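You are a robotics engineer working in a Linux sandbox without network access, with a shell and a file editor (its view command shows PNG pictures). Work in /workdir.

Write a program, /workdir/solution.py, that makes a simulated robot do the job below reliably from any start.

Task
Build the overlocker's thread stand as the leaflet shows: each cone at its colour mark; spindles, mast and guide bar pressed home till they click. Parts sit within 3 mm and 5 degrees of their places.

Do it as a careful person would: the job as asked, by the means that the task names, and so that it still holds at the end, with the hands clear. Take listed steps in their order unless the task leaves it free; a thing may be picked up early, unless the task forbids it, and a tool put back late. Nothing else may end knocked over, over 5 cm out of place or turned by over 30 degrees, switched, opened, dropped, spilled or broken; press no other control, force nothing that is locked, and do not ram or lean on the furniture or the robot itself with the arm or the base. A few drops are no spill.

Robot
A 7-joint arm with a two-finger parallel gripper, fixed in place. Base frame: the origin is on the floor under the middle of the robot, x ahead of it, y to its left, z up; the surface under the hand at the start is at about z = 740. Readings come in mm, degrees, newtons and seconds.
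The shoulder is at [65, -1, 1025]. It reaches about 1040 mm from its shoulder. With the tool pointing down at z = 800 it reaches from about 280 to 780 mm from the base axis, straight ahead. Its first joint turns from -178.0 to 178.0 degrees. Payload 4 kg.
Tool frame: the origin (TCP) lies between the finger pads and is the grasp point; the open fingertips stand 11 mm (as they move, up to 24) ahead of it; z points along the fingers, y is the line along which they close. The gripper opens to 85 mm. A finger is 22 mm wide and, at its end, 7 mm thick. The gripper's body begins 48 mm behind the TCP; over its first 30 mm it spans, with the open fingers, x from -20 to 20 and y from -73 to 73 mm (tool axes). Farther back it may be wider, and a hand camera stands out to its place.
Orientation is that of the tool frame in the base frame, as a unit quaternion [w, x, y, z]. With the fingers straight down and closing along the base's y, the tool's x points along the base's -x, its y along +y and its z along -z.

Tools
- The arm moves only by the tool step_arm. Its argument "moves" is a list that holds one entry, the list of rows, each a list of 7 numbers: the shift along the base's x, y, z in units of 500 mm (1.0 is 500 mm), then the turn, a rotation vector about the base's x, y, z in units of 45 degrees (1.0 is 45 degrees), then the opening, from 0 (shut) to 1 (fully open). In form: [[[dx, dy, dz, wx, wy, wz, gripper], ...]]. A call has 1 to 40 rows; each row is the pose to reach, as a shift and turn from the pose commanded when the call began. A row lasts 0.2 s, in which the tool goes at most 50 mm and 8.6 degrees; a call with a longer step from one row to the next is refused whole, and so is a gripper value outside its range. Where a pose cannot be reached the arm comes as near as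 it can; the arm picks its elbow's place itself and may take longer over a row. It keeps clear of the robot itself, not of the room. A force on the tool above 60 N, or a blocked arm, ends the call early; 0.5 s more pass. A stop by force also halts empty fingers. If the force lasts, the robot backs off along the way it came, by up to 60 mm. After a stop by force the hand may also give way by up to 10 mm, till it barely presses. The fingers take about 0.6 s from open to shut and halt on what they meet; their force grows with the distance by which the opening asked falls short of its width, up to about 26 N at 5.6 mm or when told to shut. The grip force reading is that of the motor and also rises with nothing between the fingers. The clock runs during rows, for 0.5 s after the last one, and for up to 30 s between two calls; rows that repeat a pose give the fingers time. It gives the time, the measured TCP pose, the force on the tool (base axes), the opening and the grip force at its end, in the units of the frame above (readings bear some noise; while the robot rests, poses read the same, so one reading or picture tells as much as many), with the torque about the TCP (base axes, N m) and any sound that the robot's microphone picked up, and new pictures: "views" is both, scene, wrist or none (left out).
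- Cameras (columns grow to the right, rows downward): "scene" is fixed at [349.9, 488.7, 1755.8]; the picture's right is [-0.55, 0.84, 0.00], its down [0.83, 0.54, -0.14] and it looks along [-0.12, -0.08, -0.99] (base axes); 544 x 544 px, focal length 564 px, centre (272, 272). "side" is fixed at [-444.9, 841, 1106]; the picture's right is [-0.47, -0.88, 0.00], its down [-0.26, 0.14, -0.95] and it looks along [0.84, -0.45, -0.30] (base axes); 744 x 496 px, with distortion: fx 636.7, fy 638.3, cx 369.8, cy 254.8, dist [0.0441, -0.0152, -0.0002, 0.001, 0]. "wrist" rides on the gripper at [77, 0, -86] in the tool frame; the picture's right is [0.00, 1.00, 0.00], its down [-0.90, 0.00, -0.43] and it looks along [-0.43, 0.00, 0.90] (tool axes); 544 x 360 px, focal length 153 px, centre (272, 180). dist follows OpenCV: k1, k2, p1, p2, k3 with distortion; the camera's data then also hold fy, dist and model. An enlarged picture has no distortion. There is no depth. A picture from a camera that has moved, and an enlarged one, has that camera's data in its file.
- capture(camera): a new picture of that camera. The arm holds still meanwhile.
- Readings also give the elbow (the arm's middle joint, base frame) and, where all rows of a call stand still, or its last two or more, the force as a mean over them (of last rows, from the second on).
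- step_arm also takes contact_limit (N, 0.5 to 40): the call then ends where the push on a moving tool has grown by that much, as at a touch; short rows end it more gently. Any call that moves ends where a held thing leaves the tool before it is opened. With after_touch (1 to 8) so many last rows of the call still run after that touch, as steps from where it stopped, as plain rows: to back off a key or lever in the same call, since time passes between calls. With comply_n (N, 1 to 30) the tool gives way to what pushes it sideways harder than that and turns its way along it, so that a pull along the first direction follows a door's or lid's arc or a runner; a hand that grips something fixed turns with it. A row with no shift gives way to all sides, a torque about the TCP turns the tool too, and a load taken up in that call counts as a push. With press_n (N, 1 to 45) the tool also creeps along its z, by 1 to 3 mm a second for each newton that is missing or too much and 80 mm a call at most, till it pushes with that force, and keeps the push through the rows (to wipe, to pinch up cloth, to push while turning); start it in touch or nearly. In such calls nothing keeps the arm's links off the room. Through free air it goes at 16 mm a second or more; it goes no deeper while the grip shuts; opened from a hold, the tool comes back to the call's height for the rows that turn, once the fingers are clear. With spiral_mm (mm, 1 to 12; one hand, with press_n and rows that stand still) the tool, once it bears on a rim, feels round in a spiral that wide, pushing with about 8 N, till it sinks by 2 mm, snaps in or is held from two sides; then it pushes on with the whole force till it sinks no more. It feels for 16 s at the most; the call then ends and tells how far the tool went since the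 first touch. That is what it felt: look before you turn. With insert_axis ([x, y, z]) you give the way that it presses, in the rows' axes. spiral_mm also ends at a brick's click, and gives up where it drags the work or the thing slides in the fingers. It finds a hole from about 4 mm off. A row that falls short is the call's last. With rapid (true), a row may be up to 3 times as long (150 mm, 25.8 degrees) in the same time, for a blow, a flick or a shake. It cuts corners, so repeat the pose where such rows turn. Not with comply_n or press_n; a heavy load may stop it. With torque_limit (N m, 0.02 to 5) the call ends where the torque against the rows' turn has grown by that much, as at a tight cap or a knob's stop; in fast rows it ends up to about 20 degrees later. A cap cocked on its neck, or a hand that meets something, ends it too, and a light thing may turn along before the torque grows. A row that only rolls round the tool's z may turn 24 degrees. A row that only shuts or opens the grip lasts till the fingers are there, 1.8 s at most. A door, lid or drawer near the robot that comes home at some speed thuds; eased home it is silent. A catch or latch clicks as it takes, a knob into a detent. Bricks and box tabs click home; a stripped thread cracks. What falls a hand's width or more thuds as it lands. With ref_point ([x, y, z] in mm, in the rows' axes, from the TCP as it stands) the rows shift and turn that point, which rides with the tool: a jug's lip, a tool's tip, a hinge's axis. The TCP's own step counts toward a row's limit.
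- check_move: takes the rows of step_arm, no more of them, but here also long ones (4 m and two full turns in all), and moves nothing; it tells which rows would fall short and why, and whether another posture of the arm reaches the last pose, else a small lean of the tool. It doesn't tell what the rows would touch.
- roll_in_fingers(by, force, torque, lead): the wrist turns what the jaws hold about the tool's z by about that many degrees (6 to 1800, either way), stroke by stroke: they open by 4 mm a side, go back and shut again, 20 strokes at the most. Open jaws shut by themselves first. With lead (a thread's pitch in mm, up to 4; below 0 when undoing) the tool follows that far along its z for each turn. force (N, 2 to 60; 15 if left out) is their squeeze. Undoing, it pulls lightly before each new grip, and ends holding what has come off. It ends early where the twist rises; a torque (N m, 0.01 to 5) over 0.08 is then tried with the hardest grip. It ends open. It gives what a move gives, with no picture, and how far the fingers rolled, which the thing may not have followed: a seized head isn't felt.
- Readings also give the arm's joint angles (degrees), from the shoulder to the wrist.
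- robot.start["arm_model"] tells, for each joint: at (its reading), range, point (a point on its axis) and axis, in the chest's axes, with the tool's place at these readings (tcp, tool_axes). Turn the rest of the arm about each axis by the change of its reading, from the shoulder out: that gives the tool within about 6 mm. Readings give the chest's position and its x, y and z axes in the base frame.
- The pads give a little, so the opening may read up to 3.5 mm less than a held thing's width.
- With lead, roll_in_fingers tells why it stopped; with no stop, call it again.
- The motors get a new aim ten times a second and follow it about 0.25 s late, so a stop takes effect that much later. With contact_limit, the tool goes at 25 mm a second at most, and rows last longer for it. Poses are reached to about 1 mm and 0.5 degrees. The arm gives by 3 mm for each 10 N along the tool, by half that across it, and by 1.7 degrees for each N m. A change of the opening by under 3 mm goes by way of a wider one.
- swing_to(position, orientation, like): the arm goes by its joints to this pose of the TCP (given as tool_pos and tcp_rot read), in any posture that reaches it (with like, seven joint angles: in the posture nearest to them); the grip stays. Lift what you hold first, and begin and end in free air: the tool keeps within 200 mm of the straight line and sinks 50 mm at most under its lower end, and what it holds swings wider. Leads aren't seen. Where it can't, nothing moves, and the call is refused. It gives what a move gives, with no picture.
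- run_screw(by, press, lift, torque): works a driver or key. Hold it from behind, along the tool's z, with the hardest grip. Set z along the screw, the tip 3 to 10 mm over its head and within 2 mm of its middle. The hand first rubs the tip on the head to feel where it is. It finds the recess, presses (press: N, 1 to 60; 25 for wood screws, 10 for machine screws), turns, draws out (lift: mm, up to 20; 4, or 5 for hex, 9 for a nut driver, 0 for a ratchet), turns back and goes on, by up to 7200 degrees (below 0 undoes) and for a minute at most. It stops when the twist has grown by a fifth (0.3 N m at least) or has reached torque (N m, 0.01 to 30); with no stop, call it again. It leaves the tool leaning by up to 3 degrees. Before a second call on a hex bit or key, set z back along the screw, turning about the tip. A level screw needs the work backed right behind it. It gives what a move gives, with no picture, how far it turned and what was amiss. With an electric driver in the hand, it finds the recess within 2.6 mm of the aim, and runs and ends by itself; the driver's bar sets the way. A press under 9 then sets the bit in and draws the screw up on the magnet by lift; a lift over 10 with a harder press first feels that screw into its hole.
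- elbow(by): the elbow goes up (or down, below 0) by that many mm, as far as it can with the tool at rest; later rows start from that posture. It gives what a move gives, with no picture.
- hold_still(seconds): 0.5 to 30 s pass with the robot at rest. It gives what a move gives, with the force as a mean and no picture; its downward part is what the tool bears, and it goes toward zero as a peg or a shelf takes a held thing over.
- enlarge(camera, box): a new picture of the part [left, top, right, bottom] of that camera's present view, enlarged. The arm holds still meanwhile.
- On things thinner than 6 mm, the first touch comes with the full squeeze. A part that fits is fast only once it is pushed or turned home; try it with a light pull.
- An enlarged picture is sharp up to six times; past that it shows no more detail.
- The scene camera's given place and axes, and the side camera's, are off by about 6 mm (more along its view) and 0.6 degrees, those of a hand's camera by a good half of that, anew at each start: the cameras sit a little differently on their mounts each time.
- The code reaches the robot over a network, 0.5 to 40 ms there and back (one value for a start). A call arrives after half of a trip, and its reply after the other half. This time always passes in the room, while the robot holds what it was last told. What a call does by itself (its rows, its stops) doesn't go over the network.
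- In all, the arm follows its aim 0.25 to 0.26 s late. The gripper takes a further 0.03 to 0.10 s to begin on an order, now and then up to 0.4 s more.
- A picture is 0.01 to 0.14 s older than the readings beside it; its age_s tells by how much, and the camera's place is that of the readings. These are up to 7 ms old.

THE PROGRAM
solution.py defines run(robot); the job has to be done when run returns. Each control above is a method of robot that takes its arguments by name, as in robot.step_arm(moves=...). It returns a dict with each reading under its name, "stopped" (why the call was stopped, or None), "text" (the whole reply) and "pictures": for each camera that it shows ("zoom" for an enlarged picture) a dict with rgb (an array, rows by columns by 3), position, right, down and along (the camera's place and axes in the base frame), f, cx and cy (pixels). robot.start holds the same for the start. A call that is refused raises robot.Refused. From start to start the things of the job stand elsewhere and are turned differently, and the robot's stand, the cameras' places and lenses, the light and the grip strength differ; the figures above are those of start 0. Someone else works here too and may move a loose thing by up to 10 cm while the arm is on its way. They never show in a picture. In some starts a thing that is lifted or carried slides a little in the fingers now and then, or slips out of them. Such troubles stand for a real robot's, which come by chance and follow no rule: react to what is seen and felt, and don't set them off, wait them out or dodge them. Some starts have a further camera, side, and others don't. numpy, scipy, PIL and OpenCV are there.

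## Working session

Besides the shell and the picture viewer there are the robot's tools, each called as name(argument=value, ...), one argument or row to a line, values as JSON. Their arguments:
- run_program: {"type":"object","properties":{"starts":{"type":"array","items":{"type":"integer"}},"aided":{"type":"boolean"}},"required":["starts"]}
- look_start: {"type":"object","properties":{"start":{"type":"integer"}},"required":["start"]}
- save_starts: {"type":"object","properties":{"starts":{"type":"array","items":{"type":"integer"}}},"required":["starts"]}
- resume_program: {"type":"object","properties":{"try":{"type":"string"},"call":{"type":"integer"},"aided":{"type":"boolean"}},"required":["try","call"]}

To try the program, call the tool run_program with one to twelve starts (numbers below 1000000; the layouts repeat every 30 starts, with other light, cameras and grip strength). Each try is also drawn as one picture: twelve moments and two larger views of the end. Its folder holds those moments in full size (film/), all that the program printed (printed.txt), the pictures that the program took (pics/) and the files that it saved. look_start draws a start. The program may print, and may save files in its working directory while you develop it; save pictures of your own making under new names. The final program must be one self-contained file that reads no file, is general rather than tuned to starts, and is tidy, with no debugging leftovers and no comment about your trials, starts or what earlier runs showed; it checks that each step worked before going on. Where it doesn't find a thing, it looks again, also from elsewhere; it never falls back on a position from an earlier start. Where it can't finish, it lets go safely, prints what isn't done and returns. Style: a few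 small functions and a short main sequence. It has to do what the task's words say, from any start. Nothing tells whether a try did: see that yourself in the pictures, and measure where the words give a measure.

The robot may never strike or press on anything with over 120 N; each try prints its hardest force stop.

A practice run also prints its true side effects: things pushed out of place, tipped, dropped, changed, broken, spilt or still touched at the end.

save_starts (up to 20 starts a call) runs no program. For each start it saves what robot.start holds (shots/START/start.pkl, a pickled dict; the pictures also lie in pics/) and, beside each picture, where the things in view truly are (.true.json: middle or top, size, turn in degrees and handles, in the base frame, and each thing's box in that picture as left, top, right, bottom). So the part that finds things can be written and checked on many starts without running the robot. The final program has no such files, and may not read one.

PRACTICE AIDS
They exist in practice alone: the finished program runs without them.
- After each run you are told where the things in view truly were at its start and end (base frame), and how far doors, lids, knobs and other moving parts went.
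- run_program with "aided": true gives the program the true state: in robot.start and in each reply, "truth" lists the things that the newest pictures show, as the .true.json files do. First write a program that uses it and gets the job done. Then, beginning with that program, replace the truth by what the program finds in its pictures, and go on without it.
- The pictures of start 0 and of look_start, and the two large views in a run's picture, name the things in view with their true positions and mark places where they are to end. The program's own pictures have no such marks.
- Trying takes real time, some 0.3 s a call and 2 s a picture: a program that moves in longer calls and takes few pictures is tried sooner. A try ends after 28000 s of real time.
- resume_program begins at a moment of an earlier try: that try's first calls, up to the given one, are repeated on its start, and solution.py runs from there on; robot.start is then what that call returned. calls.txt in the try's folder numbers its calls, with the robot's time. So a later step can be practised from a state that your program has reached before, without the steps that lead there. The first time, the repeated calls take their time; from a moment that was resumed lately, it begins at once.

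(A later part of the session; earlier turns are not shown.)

```bash
cd /workdir; cut -c1-260 runs/006*/out.txt | head -150
```

```text
[13|5] [-0.5 83.6  0. ] [389.17 537.86 740.38]
[23|10] [('base', None), ('cone', 3), ('cone', 0), ('adapter', None), ('adapter', None), ('block', None), ('spindle', None), ('spindle', None), ('spindle', None), ('spindle', None), ('mast', None), ('adapter', None), ('adapter', None), ('bar', None), ('pad', N
[25|11]   pick spindle room 16.4 tilt 10 turn 0 (np.float64(0.69), array([-0.5,  0.1,  0. ]))
[33|11]   gripped 10.1 [ 2.2 -0.8  1.1] 25.9
[36|12]   base [-0.42 -0.78] 0.88 0.5
[37|13]   hold [-3.28 -1.63  2.62 -0.86  4.46 -0.14] 0.91 0.81 10.1
[41|13]   down True [-123.9    0.8    9.5] [ 0.4  0.3 -1. ] 0
[42|13]   press 15 [-123.8   -0.6    9.3] [-0.7 -1.8  1.3] 0
[43|13]   press 25 [-123.9    2.4    1.2] [-2.2 -3.4 14.3] 0
[44|13]   press 38 [-123.9    5.6  -14.6] [ 1.  -2.7 19.2] 0
[44|13] : [76.2, 59.1, 16.3, 56.8, -13.9, 60.1, -17.2]
elbow: [154.0, 351.6, 1240.8]
joints allow a turn about the tool's z of: [180.0, -220.0]
chest position: [-0.3, -0.4, 1024.7]
chest axes: [[1.0, 0.0, 0.0002], [0.0, 1.0, 0.0004], [-0.0002, -0.0004, 1.0]]
[48|14]   pick spindle room 16.6 tilt 15 turn 0 (np.float64(0.83), array([-1.2, -0.1,  0. ]))
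[56|14]   gripped 10.0 [-0.1  0.4  0.6] 26.0
[59|15]   base [0.11 0.41] 0.81 0.53
[60|16]   hold [-1.07 -0.81  1.68 -0.58  0.38 -0.17] 0.74 0.78 9.5
[64|16]   down True [-50.1  -0.8  11.5] [-1.2 -1.3 -0.3] 0
[65|16]   press 15 [-50.1  -0.8  11.5] [-0.5 -1.3 -1. ] 0
[66|16]   press 25 [-50.5   2.4   5.2] [-2.7 -5.  17.1] 0
[67|16]   press 38 [-50.6   5.5 -12.6] [ 0.3 -3.8 18.1] 0
[67|16] : [73.2, 49.8, 15.0, 79.7, -11.1, 37.0, -11.9]
elbow: [159.5, 305.8, 1296.1]
joints allow a turn about the tool's z of: [200.0, -240.0]
chest position: [-0.3, -0.4, 1024.7]
chest axes: [[1.0, 0.0, 0.0002], [0.0, 1.0, 0.0004], [-0.0002, -0.0004, 1.0]]
[71|17]   pick spindle room 23.8 tilt 15 turn 0 (np.float64(0.8), array([-0.4,  0.9,  0. ]))
[79|17]   gripped 10.0 [-0.5  0.2  0.7] 25.2
[82|18]   base [-0.26  1.09] 0.77 0.51
[83|19]   hold [-0.35 -0.53  0.72 -0.68  0.38 -0.18] 0.83 0.84 10.0
[87|19]   down True [49.9 -0.1 11.2] [0.8 0.  0.2] 0
[88|19]   press 15 [50.  -0.6 11.2] [0.9 0.3 0.5] 0
[89|19]   press 25 [50.2  2.6  3.1] [-0.4 -4.5 14.6] 0
[90|19]   press 38 [ 50.4   3.9 -17.9] [ 0.3 -3.  15.5] 0
[90|19] s: [62.9, 47.7, 13.2, 85.6, -12.9, 33.1, -1.1]
elbow: [206.2, 273.3, 1307.0]
joints allow a turn about the tool's z of: [210.0, -230.0]
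chest position: [-0.3, -0.3, 1024.7]
chest axes: [[1.0, 0.0, 0.0002], [0.0, 1.0, 0.0003], [-0.0002, -0.0003, 1.0]]
[94|20]   pick spindle room 39.4 tilt 15 turn 0 (np.float64(0.86), array([-1.1,  0.5,  0. ]))
[102|20]   gripped 9.9 [ 0.5  0.2 -0.2] 25.7
[105|21]   base [-0.27  0.61] 0.79 0.46
[106|22]   hold [-0.51 -0.52  0.45  0.15  3.42  0.03] 0.83 0.8 9.9
[110|22]   down True [124.2  -0.7  24.1] [-0.2 -0.4 -0.2] 0
[111|22]   spiral [54.5, 44.3, 11.9, 82.7, -10.7, 41.7, 4.1]
elbow: [235.2, 236.8, 1324.9]
joints allow a turn about the tool's z of: [210.0, -220.0]
the tool went since the first touch: [0.8, 0.1, -2.2]
chest position: [-0.2, -0.1, 1024.7]
chest axes: [[1.0, 0.0, 0.0001], [0.0, 1.0, 0.0001], [-0.0001, -0.0001, 1.0]] [125.    0.6  21.7]
[113|22]   press 15 [124.8   9.9  19.3] [-1.1  0.4  1.2] 0
[114|22]   press 25 [124.6  19.6  15. ] [ 5.6  5.1 16.8] 0
[115|22]   press 38 [124.9  24.3  -6.7] [10.5  7.7 12.3] 0
[115|22] 25.5
joint angles: [53.2, 47.1, 10.0, 84.1, -11.1, 33.8, 5.6]
elbow: [248.4, 242.0, 1312.6]
joints allow a turn about the tool's z of: [220.0, -220.0]
chest position: [-0.1, 0.0, 1024.7]
chest axes: [[1.0, 0.0, 0.0], [0.0, 1.0, 0.0], [0.0, 0.0, 1.0]]
[119|23]   pick pad room 15.9 tilt 15 turn -15 (np.float64(0.99), array([-1.4, -0.7,  0. ]))
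[127|23]   gripped 53.8 [-0.1 -0.2  0.9] 26.0
[130|24]   base [ 0.47 -1.72] 0.59 0.54
[131|25]   hold [ 0.54 -0.92 -0.06 -0.3  -0.69 -0.1 ] 0.98 0.96 53.8
[135|25]   down True [-123.7    1.2   23.7] [-0.7 -1.5  1.4] 0
[139|26]   pick pad room 9.3 tilt 20 turn 45 (np.float64(1.0), array([-0.8,  1.1,  0. ]))
[147|26]   gripped 53.7 [0.5 0.1 1.8] 25.8
[150|27]   base [-0.   -0.25] 0.54 0.55
[151|28]   hold [ 0.28 -0.03  0.63  0.06 -1.47  0.02] 0.96 0.97 53.7
[155|28]   down True [-49.3   0.   23.6] [-1.1 -0.2  0.8] 0
[159|29]   pick pad room 15.6 tilt 20 turn -15 (np.float64(0.96), array([-0.8,  1.2,  0. ]))
[165|29]   gripped 52.0 [0.5 0.1 0.2] 26.0
[168|30]   base [0.09 1.39] 0.47 0.46
[169|31]   hold [ 0.62 -0.88 -0.1  -0.13 -0.88 -0.07] 0.91 0.94 52.0
[173|31]   down True [49.7  0.7 23.8] [-0.4 -0.5  0.6] 0
[177|32]   pick pad room 15.6 tilt 20 turn 45 (np.float64(0.93), array([-0.8, -0. ,  0. ]))
[185|32]   gripped 54.0 [0.8 0.3 0.1] 26.3
[188|33]   base [-0.36 -0.27] 0.6 0.73
[189|34]   hold [ 0.38 -0.88 -0.33 -0.16 -0.92 -0.08] 0.94 0.97 54.0
[193|34]   down True [123.6   1.2  32.5] [0.2 1.4 0. ] 0
[197|35]   pick adapter room 12.6 tilt 15 turn 0 (np.float64(1.0), array([-0.3, -0.8,  0. ]))
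[205|35]   gripped 36.4 [-0.5  0.1 -0.4] 26.2
[208|36]   base [ 0.26 -1.28] 0.57 0.48
[209|37]   hold [-0.07 -1.07 -0.02  0.    0.04 -0.02] 0.95 0.99 36.4
[213|37]   down True [-123.7   -0.3   32.1] [0.2 1.  0.9] 0
[217|38]   pick adapter room 12.6 tilt 15 turn 0 (np.float64(1.0), array([-0.5,  0.1,  0. ]))
[225|38]   gripped 36.4 [-0.4 -0.1  0.2] 25.5
[228|39]   base [-0.17  0.42] 0.56 0.59
[229|40]   hold [-1.25 -0.75 -2.72 -0.16 -3.84 -0.06] 0.56 0.99 36.0
[233|40]   down True [-49.9   0.6  53.5] [ 0.1  0.9 -1.7] 0
[237|41]   pick adapter room 12.4 tilt 20 turn 0 (np.float64(0.98), array([-1.1,  0.3,  0. ]))
[243|41]   gripped 36.7 [-0.2  0.  -0.4] 25.5
[246|42]   base [-0.17  0.62] 0.48 0.51
[247|43]   hold [ 0.22 -0.42  0.09 -0.08  0.09 -0.04] 0.97 1.0 36.7
[251|43]   down True [50.   0.9 32. ] [-0.1 -1.1  0.5] 0
[255|44]   pick adapter room 12.6 tilt 15 turn 0 (np.float64(0.97), array([-1.2,  0.3,  0. ]))
[263|44]   gripped 37.5 [-0.2  0.4  1. ] 25.8
[266|45]   base [0.01 0.57] 0.52 0.52
[267|46]   hold [-0.15 -0.29 -0.04  0.01  0.11 -0.  ] 0.94 1.0 37.5
[271|46]   down True [122.6  -0.2  41.4] [-1.6 -1.1  1.9] 0
[275|47]   pick cone room 58.4 tilt 20 turn 0 (np.float64(0.89), array([0.5, 0.2, 0. ]))
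[283|47]   gripped 41.8 [ 0.4  0.  -0.3] 25.8
[286|48]   base [ 0.18 -1.57] 0.48 0.49
[287|49]   hold [ 1.14 -1.23 -0.4  -0.26  0.76 -0.11] 0.95 1.0 41.8
[291|49]   down True [-123.7   -0.4   32.6] [-0.4 -0.4  1.5] 0
[295|50]   pick cone room 29.4 tilt 30 turn 0 (np.float64(0.91), array([-0.9,  0.2,  0. ]))
[303|50]   gripped 41.6 [-0.8 -0.3 -0.6] 25.2
[306|51]   base [0.09 0.37] 0.39 0.43
[307|52]   hold [-2.13  0.58  0.28 -0.28 -1.74 -0.14] 0.37 0.84 29.9
[311|52]   down True [-49.5   1.   85.4] [ 1.6 -1.2  2.2] 0
[312|52]      !! step_arm stopped in row 3: the held thing left the tool; the commanded pose is now the measured one
[312|52]   spiral ts allow a turn about the tool's z of: [200.0, -240.0]
the tool went since the first touch: [-7.5, 1.3, -4.2]
chest position: [-0.1, 0.0, 1024.7]
chest axes: [[1.0, 0.0, 0.0], [0.0, 1.0, 0.0], [0.0, 0.0, 1.0]]
stopped in row 3: the held thing left the tool; the commanded pose is now the measured one [-57.3  -5.   81.1]
[317|53]   pick cone room 18.9 tilt 20 turn 0 (np.float64(0.91), array([0. , 0.2, 0. ]))
[325|53]   gripped 41.6 [-0.7  0.2  0.8] 26.1
[328|54]   base [-0.23  1.23] 0.5 0.54
[329|55]   hold [ 0.56 -0.6  -0.58  0.17  0.41  0.05] 0.94 0.99 41.6
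[333|55]   down True [51.1  0.2 33. ] [0.1 0.9 0.7] 0
[337|56]   pick cone room 41.4 tilt 20 turn 0 (np.float64(0.75), array([-0.3,  0.4,  0. ]))
[345|56]   gripped 41.6 [-0.2  0.1 -0.1] 26.0
[348|57]   base [0.11 0.55] 0.29 0.49
[349|58]   hold [ 1.7  -0.92 -1.78 -0.62 -0.11 -0.25] 0.84 1.0 41.6
[353|58]   down True [124.   -0.7  52.3] [-0.1 -0.5  0.4] 0
[357|59]   pick mast room 6.4 tilt 30 turn 0 None
[365|59]   gripped 14.1 [-0.1  1.  -0.5] 26.0
[368|60]   base [-0.5  -0.59] 0.83 0.09
[369|61]   hold [-0.06 -0.72  0.64 -0.15  0.69 -0.41] 0.25 0.95 14.1
[373|61]   down False [-0.4  0.3  0.7] [-0.3  0.  -1.2] 0
[374|61]   press 15 [ -0.3   0.3 -18.9] [-0.5 -0.3 -1.3] 0
[375|61]   press 25 [ -1.5   0.2 -38.8] [-1.4  0.3 -1.2] 0
[376|61]   press 38 [ -0.7  -0.9 -59.5] [ 1.5 -1.1 -0.2] 0
[376|61] joint angles: [118.1, 80.2, 85.5, 125.7, -143.1, 51.9, 77.4]
elbow: [-124.5, 373.2, 1091.0]
joints allow a turn about the tool's z of: [300.0, -150.0]
chest position: [-0.1, 0.0, 1024.7]
chest axes: [[1.0, 0.0, 0.0], [0.0, 1.0, 0.0], [0.0, 0.0, 1.0]]
[380|62]   pick bar room 38.7 tilt 10 turn 0 (np.float64(0.79), array([0.2, 0.7, 0. ]))
[388|62]   gripped 32.0 [ 0.1 -0.1 -0.2] 26.4
[391|63]   base [1.08 0.07] 0.53 0.59
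[392|64]   hold [ 0.16 -0.61 -0.35 -0.06 -0.29  0.18] 0.87 0.95 32.0
[396|64]   down True [ -0.2   0.3 252.3] [-0.4  0.2  0.7] 0
[397|64]   press 15 [ -0.8   0.5 252.2] [0.4 1.3 0.5] 0
[398|64]   press 25 [ -1.6   2.2 251.7] [ 0.8 -0.3  0. ] 0
[399|64]   press 38 [ -0.4   1.2 251.7] [-0.7  0.3 28.1] 0
[399|64] es: [89.0, 52.9, 80.3, 59.0, -56.0, 90.4, 14.9]
elbow: [76.1, 341.7, 1273.9]
```

```bash
cd /workdir && ls && wc -l src/*.py && cat src/10_geometry.py src/20_shapes.py src/30_hand.py
```

```text
__pycache__
dev
lay.py
mk.sh
pics
runs
shots
solution.py
src
start0
   61 src/10_geometry.py
   78 src/20_shapes.py
   36 src/30_hand.py
  144 src/40_vision.py
   87 src/50_arm.py
  249 src/60_bench.py
  162 src/70_steps.py
   12 src/90_main.py
  829 total
"""Builds the overlocker's thread stand: spindles, felt pads, adapters, cones, mast, guide bar.

Lengths are in mm, angles in degrees, poses are 4 x 4 matrices in the robot's base frame.
Parts are found by matching the edges of their shapes in the hand camera's pictures.
"""
import itertools
from dataclasses import dataclass

import cv2
import numpy as np
from scipy import fft, ndimage
from scipy.spatial.transform import Rotation

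TABLE = 740
X, Y, Z = np.eye(3)
inv, norm = np.linalg.inv, np.linalg.norm


class Trouble(Exception):
    """A step did not work out."""


# ---------------------------------------------------------------- geometry

def pose(place=(0, 0, 0), turn=(0, 0, 0)):
    """The pose with that origin and rotation vector."""
    T = np.eye(4)
    T[:3, :3] = Rotation.from_rotvec(np.array(turn, float), degrees=True).as_matrix()
    T[:3, 3] = place
    return T


def apply(T, points):
    return np.asarray(points, float) @ T[:3, :3].T + T[:3, 3]


def rotvec(T):
    return Rotation.from_matrix(T[:3, :3]).as_rotvec(degrees=True)


def bearing(v):
    return np.degrees(np.arctan2(v[1], v[0]))


def wrap(angle):
    return (angle + 180) % 360 - 180


def unit(v):
    return v / np.maximum(norm(v, axis=-1, keepdims=True), 1e-9)


def lean(T):
    """The angle between a pose's z axis and the vertical."""
    return np.degrees(np.arccos(np.clip(T[2, 2], -1, 1)))


def raised(T, by):
    return pose(by * Z) @ T


# ---------------------------------------------------------------- shapes
# An edge is a row of (point, tangent, normal of one face, normal of the other face).

def circle(r, z, faces=((0, 1), (0, 1)), x=0, y=0):
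    """A level rim; its faces' normals are given as (outward, upward)."""
    a = np.linspace(0, 2 * np.pi, int(20 + 1.5 * r), endpoint=False)
    out = np.c_[np.cos(a), np.sin(a), 0 * a]
    return np.stack([out * r + (x, y, z), np.cross(Z, out)] + [out * s + Z * u for s, u in faces], 1)


def line(a, b, faces=(Z, Z)):
    a, b = np.array(a, float), np.array(b, float)
    count = int(6 + norm(b - a) / 8)
    return np.array([[a + (b - a) * t, unit(b - a), *faces] for t in (np.arange(count) + 1) / (count + 1)])


def rectangle(w, d, z, x=0, y=0, normal=Z):
    corners = [(x + i * w / 2, y + j * d / 2, z) for i, j in ((-1, -1), (1, -1), (1, 1), (-1, 1))]
    return np.vstack([line(corners[k - 1], corners[k], (normal, normal)) for k in range(4)])


def cuboid(w, d, h, z=0):
    size, edges = np.array([w, d, h]) / 2, []
    for (a, b, c), i, j in itertools.product(((X, Y, Z), (Y, Z, X), (Z, X, Y)), (-1, 1), (-1, 1)):
        middle = (i * b + j * c) * size + (z + h / 2) * Z
        edges.append(line(middle - a * size, middle + a * size, (i * b, j * c)))
    return np.vstack(edges)


class Shape:
    """A part in its own frame: origin in the middle of its foot, z up as it stands when built in."""

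    def __init__(self, size, edges, flanks=()):
        self.size, self.edges, self.round = np.array(size, float), np.vstack(edges), len(flanks) > 0
        self.flanks = np.array([(r0 + (r1 - r0) * t, z0 + (z1 - z0) * t, (r1 - r0) / (z1 - z0), side)
                                for r0, z0, r1, z1 in flanks for side in (-1, 1)
                                for t in np.linspace(0.1, 0.9, int(3 + (z1 - z0) / 4))]).reshape(-1, 4)

    def outline(self, eye):
        """Points and tangents of the edges and silhouettes that face an eye in the part's frame."""
        points, tangents = self.edges[:, 0], self.edges[:, 1]
        facing = (np.einsum('nkj,nj->nk', self.edges[:, 2:], unit(eye - points)) > 0.03).any(1)
        r, z, slope, side = self.flanks.T
        cos = (r + slope * (eye[2] - z)) / max(norm(eye[:2]), 1e-6)
        a = np.arctan2(eye[1], eye[0]) + side * np.arccos(np.clip(cos, -1, 1))
        out, seen = np.c_[np.cos(a), np.sin(a), 0 * a], abs(cos) < 0.9
        return (np.vstack([points[facing], (out * r[:, None] + Z * z[:, None])[seen]]),
                np.vstack([tangents[facing], unit(out * slope[:, None] + Z)[seen]]))

    def corners(self):
        return np.array(list(itertools.product((-0.5, 0.5), (-0.5, 0.5), (0, 1)))) * self.size


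TOP, FOOT, UNDER = ((0, 1), (1, 0)), ((0, -1), (1, 0)), ((0, -1), (0, -1))
HOLES = (-124, -50, 50, 124)
BASE_TOP, MARK_Y = 24, -34.2
SHAPES = {
    'base': Shape((320, 80, BASE_TOP),
                  [rectangle(320, 80, BASE_TOP), rectangle(14.4, 10.4, BASE_TOP)]
                  + [circle(5.2, BASE_TOP, x=x) for x in HOLES]
                  + [rectangle(40, 10, BASE_TOP + 0.3, x, MARK_Y) for x in HOLES]),
    'leaflet': Shape((427, 3, 298), [line(a, b, (-Y, -Y)) for a, b in itertools.pairwise(
        ((-213.5, 0, 298), (-213.5, 0, 0), (213.5, 0, 0), (213.5, 0, 298)))]),
    'block': Shape((80, 80, 22), [rectangle(80, 80, 22)]
                   + [circle(6, 22, x=x, y=y) for x in (-24, 24) for y in (-24, 24)]),
    'spindle': Shape((10, 10, 74), [circle(4.7, 73.2, TOP), circle(4.7, 0.8, FOOT)], [(5, 2, 5, 72)]),
    'pad': Shape((54, 54, 8), [circle(27, 8, TOP), circle(27, 0, FOOT), circle(6, 7)], [(27, 0, 27, 8)]),
    'adapter': Shape((38, 38, 34),
                     [circle(12.5, 34, TOP), circle(5.5, 34), circle(19, 0, FOOT), circle(5.5, 0, UNDER)],
                     [(19, 0, 19, 13), (19, 13, 12.5, 34)]),
    'cone': Shape((52, 52, 108), [circle(12, 108, TOP), circle(7, 108), circle(19, 98, ((1, 0), (1, 0))),
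                                  circle(25, 0, FOOT)], [(26, 10, 19.5, 97)]),
    'mast': Shape((14, 10, 250), [cuboid(14, 10, 250)]),
    'bar': Shape((280, 18, 20), [cuboid(280, 18, 10), rectangle(32, 18, 19.5)]
                 + [circle(6.3, 10.3, x=x) for x in HOLES]),
}


# ---------------------------------------------------------------- the hand's form

def fingertip(opening):
    """How far the fingertips stand ahead of the TCP."""
    return np.interp(opening, (0, 15, 38, 54, 70, 85), (24, 24.2, 22.9, 20.3, 15.8, 10.6))


def hand_boxes(opening):
    """Boxes (low corner, high corner) in the tool frame that hold the hand."""
    h, tip = opening / 2, fingertip(opening)
    finger = np.array([((-11, h, tip - 38), (11, h + 7.5, tip)),
                       ((-8, h, tip - 38), (8, h + 14, tip - 7)),
                       ((-19, h, tip - 50), (19, h + 24, tip - 37)),
                       ((-19, 0.7 * h, tip - 62), (19, h + 32, tip - 46)),
                       ((-19, 0.4 * h, -55), (19, h / 2 + 50, tip - 60))])
    body = [((-20, -30, -95), (20, 30, -48)), ((-20, -70, -95), (20, 70, -55)), ((-38, -38, -142), (38, 38, -86)),
            ((-58, -20, -112), (-30, 20, -68)), ((-42, -42, -330), (42, 42, -142)),
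            ((38, -46, -162), (92, 46, -138)), ((66, -16, -112), (103, 16, -72))]
    return np.vstack([finger, np.sort(finger * (1, -1, 1), axis=1), body])


def box_points(boxes, spacing=8):
    """Points on the boxes' faces."""
    points = []
    for low, high in boxes:
        grid = np.array(list(itertools.product(*(np.linspace(a, b, int((b - a) / spacing) + 2)
                                                 for a, b in zip(low, high)))))
        points.append(grid[((grid == low) | (grid == high)).any(1)])
    return np.vstack(points)


def hand_pose(place, heading, tilt):
    """The closing axis level, the camera's side toward heading, the fingers tilted that way from straight down."""
    return pose(place, heading * Z) @ pose(turn=180 * X) @ pose(turn=tilt * Y)
```

```bash
cd /workdir && cat src/40_vision.py src/50_arm.py
```

```text
# ---------------------------------------------------------------- pictures

def camera_pose(data):
    T = np.eye(4)
    T[:3, :3] = Rotation.from_matrix(np.array([data['right'], data['down'], data['along']]).T).as_matrix()
    T[:3, 3] = data['position']
    return T


class Picture:
    """A picture with its camera's pose, and with the hand's pose if it is the hand camera's."""

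    def __init__(self, data, correction=np.eye(4), tool=None, opening=85):
        self.given = camera_pose(data)
        self.camera = self.given @ correction
        self.f, self.centre = data['f'], np.array([data['cx'], data['cy']])
        self.tool, self.opening = tool, opening
        self.rgb = cv2.GaussianBlur(np.asarray(data['rgb'], np.float32), (0, 0), 0.8)
        self.slopes = np.gradient(self.rgb, axis=(1, 0))

    def project(self, points, camera=None):
        local = apply(inv(self.camera if camera is None else camera), points)
        return local[..., :2] / np.maximum(local[..., 2:], 1) * self.f + self.centre

    def read(self, image, pixels):
        pixels = np.atleast_2d(pixels - 0.5).astype(np.float32)
        return cv2.remap(image, pixels[..., 0], pixels[..., 1], cv2.INTER_LINEAR, borderMode=cv2.BORDER_REPLICATE)

    def shows(self, points):
        """Which points lie within the picture and not behind the hand."""
        pixels = self.project(points)
        shown = ((pixels > 3) & (pixels < np.array(self.rgb.shape[1::-1]) - 3)).all(-1)
        if self.tool is not None:
            eye = apply(inv(self.tool), self.camera[:3, 3])
            rays = apply(inv(self.tool), points) - eye + 1e-6
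            for low, high in hand_boxes(self.opening)[:-3]:
                a, b = (low - eye) / rays, (high - eye) / rays
                shown &= np.minimum(a, b).max(-1).clip(0) > np.maximum(a, b).min(-1).clip(None, 1)
        return shown

    def colour(self, points):
        """The median colour at those of the points that it shows."""
        points = points[self.shows(points)]
        return np.median(self.read(self.rgb, self.project(points)[None])[0], 0) if len(points) else np.full(3, np.nan)

    def pixel_size(self, point):
        return apply(inv(self.camera), point)[2] / self.f

    def edges_near(self, pixels, normals, reach):
        """For each pixel, how far along its normal the best edge lies, and whether there is one."""
        steps = np.arange(-int(2 * reach) - 1, int(2 * reach) + 2) / 2
        grid = pixels[:, None] + steps[:, None] * normals[:, None]
        gx, gy = (self.read(slope, grid) for slope in self.slopes)
        nx, ny = normals.T[:, :, None, None]
        across, along = norm(gx * nx + gy * ny, axis=2), norm(gx * ny - gy * nx, axis=2)
        before, here, after = across[:, :-2], across[:, 1:-1], across[:, 2:]
        floor = 1.2 + 0.012 * norm(self.read(self.rgb, grid), axis=2)
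        good = (here >= before) & (here >= after) & (across > np.maximum(floor, 1.8 * along))[:, 1:-1]
        best = np.argmax(good * np.sqrt(here) / (1 + (steps[1:-1] / reach) ** 2), axis=1)
        before, here, after, good = (v[np.arange(len(best)), best] for v in (before, here, after, good))
        return steps[best + 1] + 0.25 * (after - before) / np.maximum(2 * here - before - after, 1e-6) * good, good


def fit(pictures, shape, model, spread, reach):
    """Moves a shape till its outline lies on the pictures' edges.

    model(x, picture) gives the camera's and the shape's pose; x starts at 0, and spread is how far each
    entry may be off. Returns x, the share of the shown outline that met an edge, and the share shown.
    """
    x, spread = np.zeros(len(spread)), np.array(spread, float)
    for width in (reach, reach, reach / 2, reach / 2, reach / 4, 0, 0, 0):
        rows, gaps, tolerances, shown, total = [], [], [], 0, 0
        for picture in pictures:
            def pixels(values, points):
                camera, place = model(values, picture)
                return picture.project(apply(place, points), camera)

            camera, place = model(x, picture)
            points, tangents = shape.outline(apply(inv(place), camera[:3, 3]))
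            seen = picture.shows(apply(picture.camera @ inv(camera) @ place, points))
            shown, total, points, tangents = shown + seen.sum(), total + len(seen), points[seen], tangents[seen]
            if not seen.any():
                continue
            at, size = pixels(x, points), picture.pixel_size(apply(place, points.mean(0)))
            normals = unit(pixels(x, points + 0.1 * tangents) - at)[:, ::-1] * (1, -1)
            gap, good = picture.edges_near(at, normals, max(width / size, 0.6 / size, 2))
            slopes = [((pixels(x + 0.01 * step, points) - at) * normals).sum(1) * 100 for step in np.eye(len(x))]
            rows.append(np.array(slopes).T[good])
            gaps.append(gap[good])
            tolerances.append(np.full(good.sum(), max(0.4 * width / size, 0.25 / size, 0.6)))
        if sum(map(len, gaps)) < 8:
            return x, 0.0, shown / total
        rows, gaps, tolerances, change = np.vstack(rows), np.hstack(gaps), np.hstack(tolerances), 0 * x
        for _ in range(5):
            weights = 0.3 / (1 + ((gaps - rows @ change) / tolerances) ** 2) ** 2
            change = np.linalg.solve(rows.T * weights @ rows + np.diag(spread ** -2),
                                     rows.T * weights @ gaps - x / spread ** 2)
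        x = x + change
    return x, np.sum(abs(gaps - rows @ change) < 2 * tolerances) / shown, shown / total


def fit_resting(picture, shape, guess, reach=4):
    """Refines the pose of a thing that can only shift and turn on the level."""
    middle = apply(guess, shape.size[2] / 2 * Z)

    def place(x):
        return pose(middle + (x[0], x[1], 0), x[2] * Z) @ pose(-middle) @ guess

    turn = 1e-3 if shape.round and lean(guess) % 179 < 1 else 5
    x, quality, shown = fit([picture], shape, lambda x, p: (p.camera, place(x)), (10, 10, turn), reach)
    return place(x), quality, shown


def propose(picture, shape, rest, level, window, half, angles, count):
    """The likeliest poses of a shape in a window, by correlating edge directions on the level of its top.

    window is a level pose on the table, half its half size, rest the shape's pose relative to the table.
    """
    cell = max(1.3, picture.pixel_size(window[:3, 3]))
    xs, ys = (np.arange(-h, h, cell) for h in np.add(half, max(shape.size) / 2))
    grid = apply(window, np.stack([*np.meshgrid(xs, ys), np.full((len(ys), len(xs)), level)], -1))
    flat = cv2.GaussianBlur(np.log(picture.read(picture.rgb, picture.project(grid)) + 15), (0, 0), 0.8)
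    gy, gx = np.gradient(flat, axis=(0, 1))
    shown = picture.shows(grid[::4, ::4]).repeat(4, 0).repeat(4, 1)[:len(ys), :len(xs)]
    field = ((gx + 1j * gy) ** 2).sum(2) / ((gx ** 2 + gy ** 2).sum(2) + 0.002) * shown
    size = [fft.next_fast_len(n) for n in field.shape]
    spectrum, scores = fft.fft2(field.astype(np.complex64), size), np.full(field.shape, -1.0)
    turns, middle = np.zeros(field.shape), pose(-apply(rest, shape.size[2] / 2 * Z) * (1, 1, 0)) @ rest
    for angle in angles:
        place = pose(turn=angle * Z) @ middle
        points, tangents = shape.outline(apply(inv(place), 3000 * Z))
        points, tangents = apply(place, points), tangents @ place[:3, :3].T
        near = (abs(points[:, 2] - level) < 12) & (abs(tangents[:, 2]) < 0.5)
        kernel, (columns, rows) = np.zeros(size, np.complex64), np.round(points[near, :2] / cell).astype(int).T
        np.add.at(kernel, (rows, columns), -(tangents[near] @ (1, 1j, 0)) ** 2 / near.sum())
        score = fft.ifft2(spectrum * np.conj(fft.fft2(kernel))).real[:len(ys), :len(xs)]
        turns[score > scores] = angle
        scores = np.maximum(scores, score)
    scores *= np.outer(abs(ys) <= half[1], abs(xs) <= half[0])
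    rows, columns = np.nonzero((scores == ndimage.maximum_filter(scores, int(14 / cell))) & (scores > 0.25))
    return [window @ pose((xs[columns[k]], ys[rows[k]], 0), turns[rows[k], columns[k]] * Z) @ middle
            for k in np.argsort(-scores[rows, columns])[:count]]


# ---------------------------------------------------------------- the arm

class Arm:
    """The robot's controls in terms of poses."""

    def __init__(self, robot):
        self.robot, self.opening, self.clicks, self.correction = robot, 85, 0, np.eye(4)
        self.note(robot.start)
        self.wrist_data = robot.start['pictures']['wrist']
        self.mount = inv(self.tool) @ camera_pose(self.wrist_data)
        model = robot.start['arm_model']
        shoulder, elbow, wrist = np.array(model['point'])[[1, 3, 5]]
        self.shoulder = np.add(robot.start['chest position'], [*model['point'][0][:2], shoulder[2]])
        self.links = norm(elbow - shoulder), norm(wrist - elbow), norm(model['tcp'] - wrist)

    def note(self, reply, aim=None):
        """Takes in a reply's readings, and the pose that is now commanded if that is known."""
        self.reply, self.width, self.force = reply, reply['grip_width'], np.array(reply['wrist_force'])
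        self.tool = pose(reply['tool_pos'])
        self.tool[:3, :3] = Rotation.from_quat(np.roll(reply['tcp_rot'], -1)).as_matrix()
        self.aim = self.tool if aim is None or reply['stopped'] or 'out of reach' in reply['text'] else aim
        self.clicks += 'click' in reply['text']
        return bool(reply['stopped'])

    def outward(self, point):
        return bearing(point - self.shoulder)

    def reaches(self, T, bend=15):
        """Whether the arm gets to T with its elbow up and its wrist bent down by at least that much."""
        upper, fore, hand = self.links
        way = T[:3, 3] - hand * T[:3, 2] - self.shoulder
        length, out = norm(way), unit(way * (1, 1, 0))
        if not (280 < length < upper + fore - 18 and way @ out > 150):
            return False
        drop = np.arccos((fore ** 2 + length ** 2 - upper ** 2) / (2 * fore * length)) - np.arcsin(way[2] / length)
        return (T[:3, 2] @ (-out * np.sin(drop) - Z * np.cos(drop)) > np.sin(np.radians(bend))
                and abs(wrap(bearing(T[:3, 1]) + 90 - bearing(out))) < 120)

    def follow(self, waypoints, step=40, **options):
        """Moves straight from pose to pose; tells whether it was stopped."""
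        path, last = [], self.aim
        for T in waypoints:
            shift, turn = T[:3, 3] - last[:3, 3], rotvec(T @ inv(last))
            count = int(max(norm(shift) / step, norm(turn) / 7)) + 1
            for k in range(1, count + 1):
                path.append(pose(turn=turn * k / count) @ last)
                path[-1][:3, 3] = last[:3, 3] + shift * k / count
            last = T
        while path:
            count = next((k for k, T in enumerate(path[:39]) if norm(rotvec(T @ inv(self.aim))) > 150), 39)
            chunk, path = path[:count], path[count:]
            rows = [[*(T[:3, 3] - self.aim[:3, 3]) / 500, *rotvec(T @ inv(self.aim)) / 45, self.opening / 85]
                    for T in chunk + chunk[-1:]]
            if self.note(self.robot.step_arm(moves=[np.array(rows).tolist()], views='none', **options), chunk[-1]):
                return True
        return False

    def settle(self, T):
        """Goes the short way to T, and takes out what is then left between it and the measured pose."""
        for _ in range(3):
            self.follow([T @ inv(self.tool) @ self.aim])
            if norm(T[:3, 3] - self.tool[:3, 3]) < 0.3 and norm(rotvec(T @ inv(self.tool))) < 0.2:
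                return

    def grip(self, opening):
        self.opening = float(np.clip(opening, 0, 85))
        self.follow([self.aim] * 3)

    def swing(self, T):
        """Goes to T in an upright posture."""
        like = [self.outward(T[:3, 3]), 15, 0, 100, 0, 50, 0]
        turn = np.roll(Rotation.from_matrix(T[:3, :3]).as_quat(), 1)
        self.note(self.robot.swing_to(position=T[:3, 3].tolist(), orientation=turn.tolist(), like=like))

    def look(self, points):
        """An enlarged picture of these points from the hand camera."""
        data = self.wrist_data
        size = np.array(data['rgb'].shape[1::-1])
        local = apply(inv(self.tool @ self.mount @ self.correction), points)
        pixels = local[:, :2] / np.maximum(local[:, 2:], 20) * data['f'] + (data['cx'], data['cy'])
        pixels = np.clip(pixels, 0, size)
        half = size / 2 * np.clip(np.max(np.ptp(pixels, axis=0) / size), 1 / 6, 0.9)
        middle = np.clip((pixels.min(0) + pixels.max(0)) / 2, half, size - half)
        reply = self.robot.enlarge(camera='wrist', box=[int(v) for v in (*(middle - half), *(middle + half))])
        return Picture(reply['pictures']['zoom'], self.correction, self.tool, self.width)
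```

```bash
cd /workdir && cat src/60_bench.py
```

```text
# ---------------------------------------------------------------- what is where

def lying(radius, roll=0, pitch=0):
    return pose(radius * Z) @ pose(turn=(90 + pitch) * X) @ pose(turn=roll * Z)


# How each kind rests on the table: (pose, level of its clearest edges, turns to try).
RESTS = {
    'base': [(pose(), BASE_TOP, np.arange(0, 360, 2))],
    'block': [(pose(), 22, np.arange(0, 90, 5))],
    'pad': [(pose(), 8, [0])],
    'adapter': [(pose(), 34, [0])],
    'cone': [(pose(), 108, [0])],
    'mast': [(lying(5), 10, np.arange(0, 180, 1.5))],
    'bar': [(pose(), 10, np.arange(0, 180, 1.5))],
}
# Where a kind's colour is read, and the range of (brightness, red over green, blue over green) it lies in.
TINTS = {
    'base': (line((-150, 20, 24), (150, 20, 24)), (-9, -9, -9), (9, 9, 9)),
    'block': (circle(12, 22), (-1.2, 0.1, -0.7), (0.5, 0.5, -0.1)),
    'spindle': (circle(2, 74), (-1.2, -0.12, -0.12), (1, 0.12, 0.2)),
    'pad': (circle(17, 8), (-1.7, -0.12, -0.06), (-0.4, 0.12, 0.2)),
    'adapter': (circle(9, 34), (-1.5, -1.2, -0.9), (0.3, -0.2, -0.12)),
    'cone': (circle(9.5, 108), (-0.7, -0.12, -0.17), (1, 0.15, 0.12)),
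    'mast': (line((0, 5, 0), (0, 5, 250)), (-1.6, -0.2, -0.25), (1, 0.2, 0.25)),
    'bar': (line((-110, 0, 10), (110, 0, 10)), (-0.5, -0.12, -0.17), (1, 0.15, 0.12)),
}
WALL_BEHIND_LEAFLET, LEAFLET_LEAN = 100, 12.8


@dataclass(eq=False)
class Thing:
    kind: str
    place: np.ndarray
    quality: float = 1
    colour: int = None
    built: bool = False

    @property
    def shape(self):
        return SHAPES[self.kind]

    @property
    def middle(self):
        return apply(self.place, self.shape.size[2] / 2 * Z)

    @property
    def top(self):
        return apply(self.place, self.shape.corners())[:, 2].max()

    def gap(self, points):
        """How far points are from the column under this thing's top; height counts threefold."""
        size = self.shape.size
        if self.shape.round and lean(self.place) < 20:
            radius = size[0] / 2
            if self.kind == 'cone':
                radius = np.interp(points[:, 2] - self.place[2, 3], (10, 99, 101), (26.3, 19.5, 12.3))
            beside = norm((points - self.middle)[:, :2], axis=1) - radius
        else:
            level = abs(self.place[2, :3]) < 0.7
            beside = (abs((points - self.middle) @ self.place[:3, :3]) - size / 2)[:, level].max(1)
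        return np.maximum(beside, 3 * (points[:, 2] - self.top))


class Bench:
    """What stands on the table, and the ways to look at it and to move over it."""

    def __init__(self, arm):
        self.arm, self.things, self.white, self.marks = arm, [], None, None
        self.base = self.room = self.held = self.hold = None

    def of(self, kind, built=False):
        return [thing for thing in self.things if thing.kind == kind and thing.built == built]

    def tint(self, picture, points):
        """(brightness, red over green, blue over green) as logarithms, against the base's colour."""
        r, g, b = np.log((picture.colour(points) + 1) / self.white)
        return np.array([(r + g + b) / 3, r - g, b - g])

    def room_gap(self, points):
        """How far points are from the table, the leaflet and the wall."""
        x, y, z = apply(inv(self.room), points).T
        leaflet = np.max([z * np.tan(np.radians(LEAFLET_LEAN)) - y, abs(x) - 215, z - 300], axis=0)
        return np.min([3 * z, leaflet, WALL_BEHIND_LEAFLET - y], axis=0)

    def clearance(self, points, skip=None):
        near = [t for t in self.things if t is not skip and t is not self.held
                and norm((t.middle - points[0])[:2]) < 250 + max(t.shape.size[:2]) / 2]
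        return min([self.room_gap(points).min()] + [thing.gap(points).min() for thing in near])

    # ---- moving

    def safe_height(self, *tools):
        """The TCP's height at which the hand and its load pass over everything."""
        hang = [27]
        if self.held:
            hang += [T[2, 3] - apply(T @ self.hold, self.held.shape.corners())[:, 2].min() for T in tools]
        return max([self.room[2, 3] + 108] + [t.top for t in self.things if t is not self.held]) + max(hang) + 18

    def travel(self, goal):
        """Up, over by a lane well in front of the leaflet, and down to the goal."""
        start = self.arm.aim
        height = self.safe_height(start, goal)
        up, over = (raised(T, max(0, height - T[2, 3])) for T in (start, goal))
        way = [up, over, goal]
        if norm(over[:3, 3] - up[:3, 3]) > 100 or norm(rotvec(goal @ inv(start))) > 30:
            lane = [pose(-self.room[:3, 1] * max(0, apply(inv(self.room), T[:3, 3])[1] + 110)) @ T for T in (up, over)]
            out = bearing(self.room[:3, 1])
            heading = out + np.mean([wrap(bearing(T[:3, 1]) + 90 - out) for T in lane])
            tilt = np.mean([np.degrees(np.arctan2(T[2, 0], -T[2, 2])) for T in lane])
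            way[1:1] = lane[0], hand_pose((lane[0] + lane[1])[:3, 3] / 2, heading, tilt), lane[1]
        way = [T for before, T in zip([start] + way, way) if abs(T - before).max() > 1e-3]
        if self.arm.follow(way):
            raise Trouble('the arm met something on its way')

    def go_look(self, point, distance, turn=0, tilts=(15, 20, 10, 25, 5, 30, 35, 40)):
        """Brings the hand camera to that distance from a point, with a free view of it."""
        hand = box_points(hand_boxes(self.arm.opening), 20)
        for extra, side, tilt in itertools.product((0, 40, 80, 120), (0, 30, -30, 60, -60), tilts):
            T = hand_pose((0, 0, 0), bearing(self.room[:3, 1]) + turn + side, tilt)
            T[:3, 3] = point - apply(T, self.arm.mount[:3, 3] + unit(np.array([-0.15, 0, 1])) * (distance + extra))
            if (self.arm.reaches(T) and self.arm.reaches(raised(T, max(0, self.safe_height(T) - T[2, 3])))
                    and self.clearance(apply(T, hand)) > 25):
                return self.travel(T)
        raise Trouble('no view of that spot is within reach')

    # ---- looking

    def recognise(self, picture, kind, guess, least=0.62):
        """The thing of that kind near a guessed pose, if outline and colour agree."""
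        place, quality, shown = fit_resting(picture, SHAPES[kind], guess)
        spot, low, high = TINTS[kind]
        tint = self.tint(picture, apply(place, spot[:, 0]))
        if quality < least or shown < 0.7 or not np.all((low < tint) & (tint < high)):
            return None
        thing = Thing(kind, place, quality)
        if kind == 'cone':
            thread = self.tint(picture, apply(place, circle(16, 99)[:, 0]))
            thing.colour = int(np.argmin(norm(self.marks - thread, axis=1)))
        return thing

    def scan(self, spot, kinds, distance=360, turn=0, half=(190, 160)):
        """Looks at the table round a spot, and brings what is known of these kinds there up to date."""
        window = pose((*spot[:2], self.room[2, 3]), rotvec(self.room))
        self.go_look(window[:3, 3], distance, turn)
        picture = self.arm.look(apply(window, circle(half[1], 0)[:, 0]))
        found = []
        for kind in kinds:
            for rest, level, angles in RESTS[kind]:
                guesses = propose(picture, SHAPES[kind], rest, level, window, half, angles, 6)
                found += filter(None, (self.recognise(picture, kind, guess) for guess in guesses))
        kept = [t for t in self.things if t.built or t.kind not in kinds + ('spindle',) * ('block' in kinds)]
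        known = [t for t in self.things if t not in kept]
        for thing in sorted(found, key=lambda t: (list(TINTS).index(t.kind) == 3, t.kind == 'mast', -t.quality)):
            if self.is_free(thing, kept):
                kept.append(thing)
                if thing.kind == 'block':
                    kept += self.spindles_in(picture, thing)
        for thing in known:
            corners = apply(thing.place, thing.shape.corners())
            looked_at = picture.shows(corners).all() and (abs(apply(inv(window), thing.middle)[:2]) < half).all()
            if not looked_at and self.is_free(thing, kept):
                kept.append(thing)
        self.things = kept

    def is_free(self, thing, others):
        """Whether a thing could be where it seems to be, beside the others."""
        core = apply(thing.place, thing.shape.corners() * (0.6, 0.6, 1))
        core = np.vstack([core, thing.middle]) * (1, 1, 0) + (self.room[2, 3] + 1) * Z
        rivals = [t for t in others if {t.kind, thing.kind} != {'spindle', 'block'}]
        twin = thing.kind in ('block', 'mast', 'bar', 'cone') and any(
            (t.kind, t.colour) == (thing.kind, thing.colour) for t in others)
        return not twin and self.room_gap(core).min() > 0 and all(t.gap(core).min() > 0 for t in rivals)

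    def spindles_in(self, picture, block):
        spot, low, high = TINTS['spindle']
        places = [block.place @ pose((x, y, 4)) for x in (-24, 24) for y in (-24, 24)]
        tints = [self.tint(picture, apply(place, spot[:, 0])) for place in places]
        return [Thing('spindle', place) for place, tint in zip(places, tints) if np.all((low < tint) & (tint < high))]

    def survey(self, kinds, turn=0):
        for x, y in ((-270, -30), (-270, -220), (0, -230), (270, -220), (270, -30)):
            self.scan(apply(self.room, (x, y, 0)), kinds, turn=turn)

    def move_base(self, place):
        for thing in self.things:
            if thing.built and thing is not self.base:
                thing.place = place @ inv(self.base.place) @ thing.place
        self.base.place = place


def best_base(picture, window, half):
    """The best match for the base in a window, and its quality."""
    shape = SHAPES['base']
    fits = [fit_resting(picture, shape, guess, 6) for guess in propose(picture, shape, *RESTS['base'][0][:2], window,
                                                                     half, RESTS['base'][0][2], 3)]
    return max(((place, quality * shown) for place, quality, shown in fits), key=lambda f: f[1], default=(None, 0))


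def spot_base(arm):
    """The base's rough pose, from the scene camera; the arm moves aside if it is in the way."""
    for side in (0, -35, 70, -105):
        if side:
            out = arm.outward(arm.tool[:3, 3]) + side
            arm.swing(hand_pose(apply(pose(arm.shoulder + 60 * Z, out * Z), 380 * X), out, 10))
        picture = Picture(arm.robot.capture(camera='scene')['pictures']['scene'])
        eye, along = picture.camera[:3, 3], picture.camera[:3, 2]
        window = pose(eye + along * (TABLE - eye[2]) / along[2])
        place, quality = best_base(picture, window, (400, 400))
        if quality > 0.55:
            return place
    raise Trouble('the base is not to be seen')


def set_up(arm):
    """Finds base and leaflet, calibrates the hand camera on the base, and reads the colour marks."""
    bench, shape = Bench(arm), SHAPES['base']
    base = spot_base(arm)
    bench.room = base @ pose(45 * Y)
    arm.swing(hand_pose(apply(base, (0, -200, 280)), bearing(base[:3, 1]), 20))
    arm.grip(85)
    bench.go_look(apply(base, (0, 0, 0)), 380)
    overview = arm.look(apply(base, [(-260, -90, 0), (260, -90, 0), (-260, 130, 150), (260, 130, 150)]))
    base, quality = best_base(overview, base, (120, 120))
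    if quality < 0.35:
        raise Trouble('the hand camera does not find the base')
    pictures = [overview]
    for turn, tilts, distance in ((0, (5, 10, 15, 20), 260), (65, (25,), 240), (-65, (25,), 240), (0, (30, 25), 220)):
        bench.go_look(apply(base, BASE_TOP * Z), distance, turn, tilts)
        pictures.append(arm.look(apply(base, shape.corners() * 1.1)))
    x, quality, _ = fit(pictures, shape, lambda x, p: (p.given @ pose(x[:3], x[3:6]), base @ pose(x[6:9], x[9] * Z)),
                        (4, 4, 8, 0.5, 0.5, 0.5, 10, 10, 1, 2), 10)
    if quality < 0.7:
        raise Trouble('the hand camera could not be calibrated')
    arm.correction, base = pose(x[:3], x[3:6]), base @ pose(x[6:9], x[9] * Z)
    overview.camera = overview.given @ arm.correction
    bench.base = Thing('base', base, built=True)
    bench.things.append(bench.base)
    bench.white = overview.colour(apply(base, TINTS['base'][0][:, 0]))
    bench.marks = np.array([bench.tint(overview, apply(base, circle(3, BASE_TOP, x=x, y=MARK_Y)[:, 0])) for x in HOLES])
    leaning = pose(3 * Z, -LEAFLET_LEAN * X)
    fits = [fit_resting(overview, SHAPES['leaflet'], base @ pose((x, y, 0), turn * Z) @ leaning, 12)
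            for x in (-20, 0, 20) for y in (50, 70, 90) for turn in (-3, 3)]
    leaflet, quality, _ = max(fits, key=lambda f: f[1])
    if quality > 0.6:
        bench.room = leaflet @ inv(leaning)
    return bench
```

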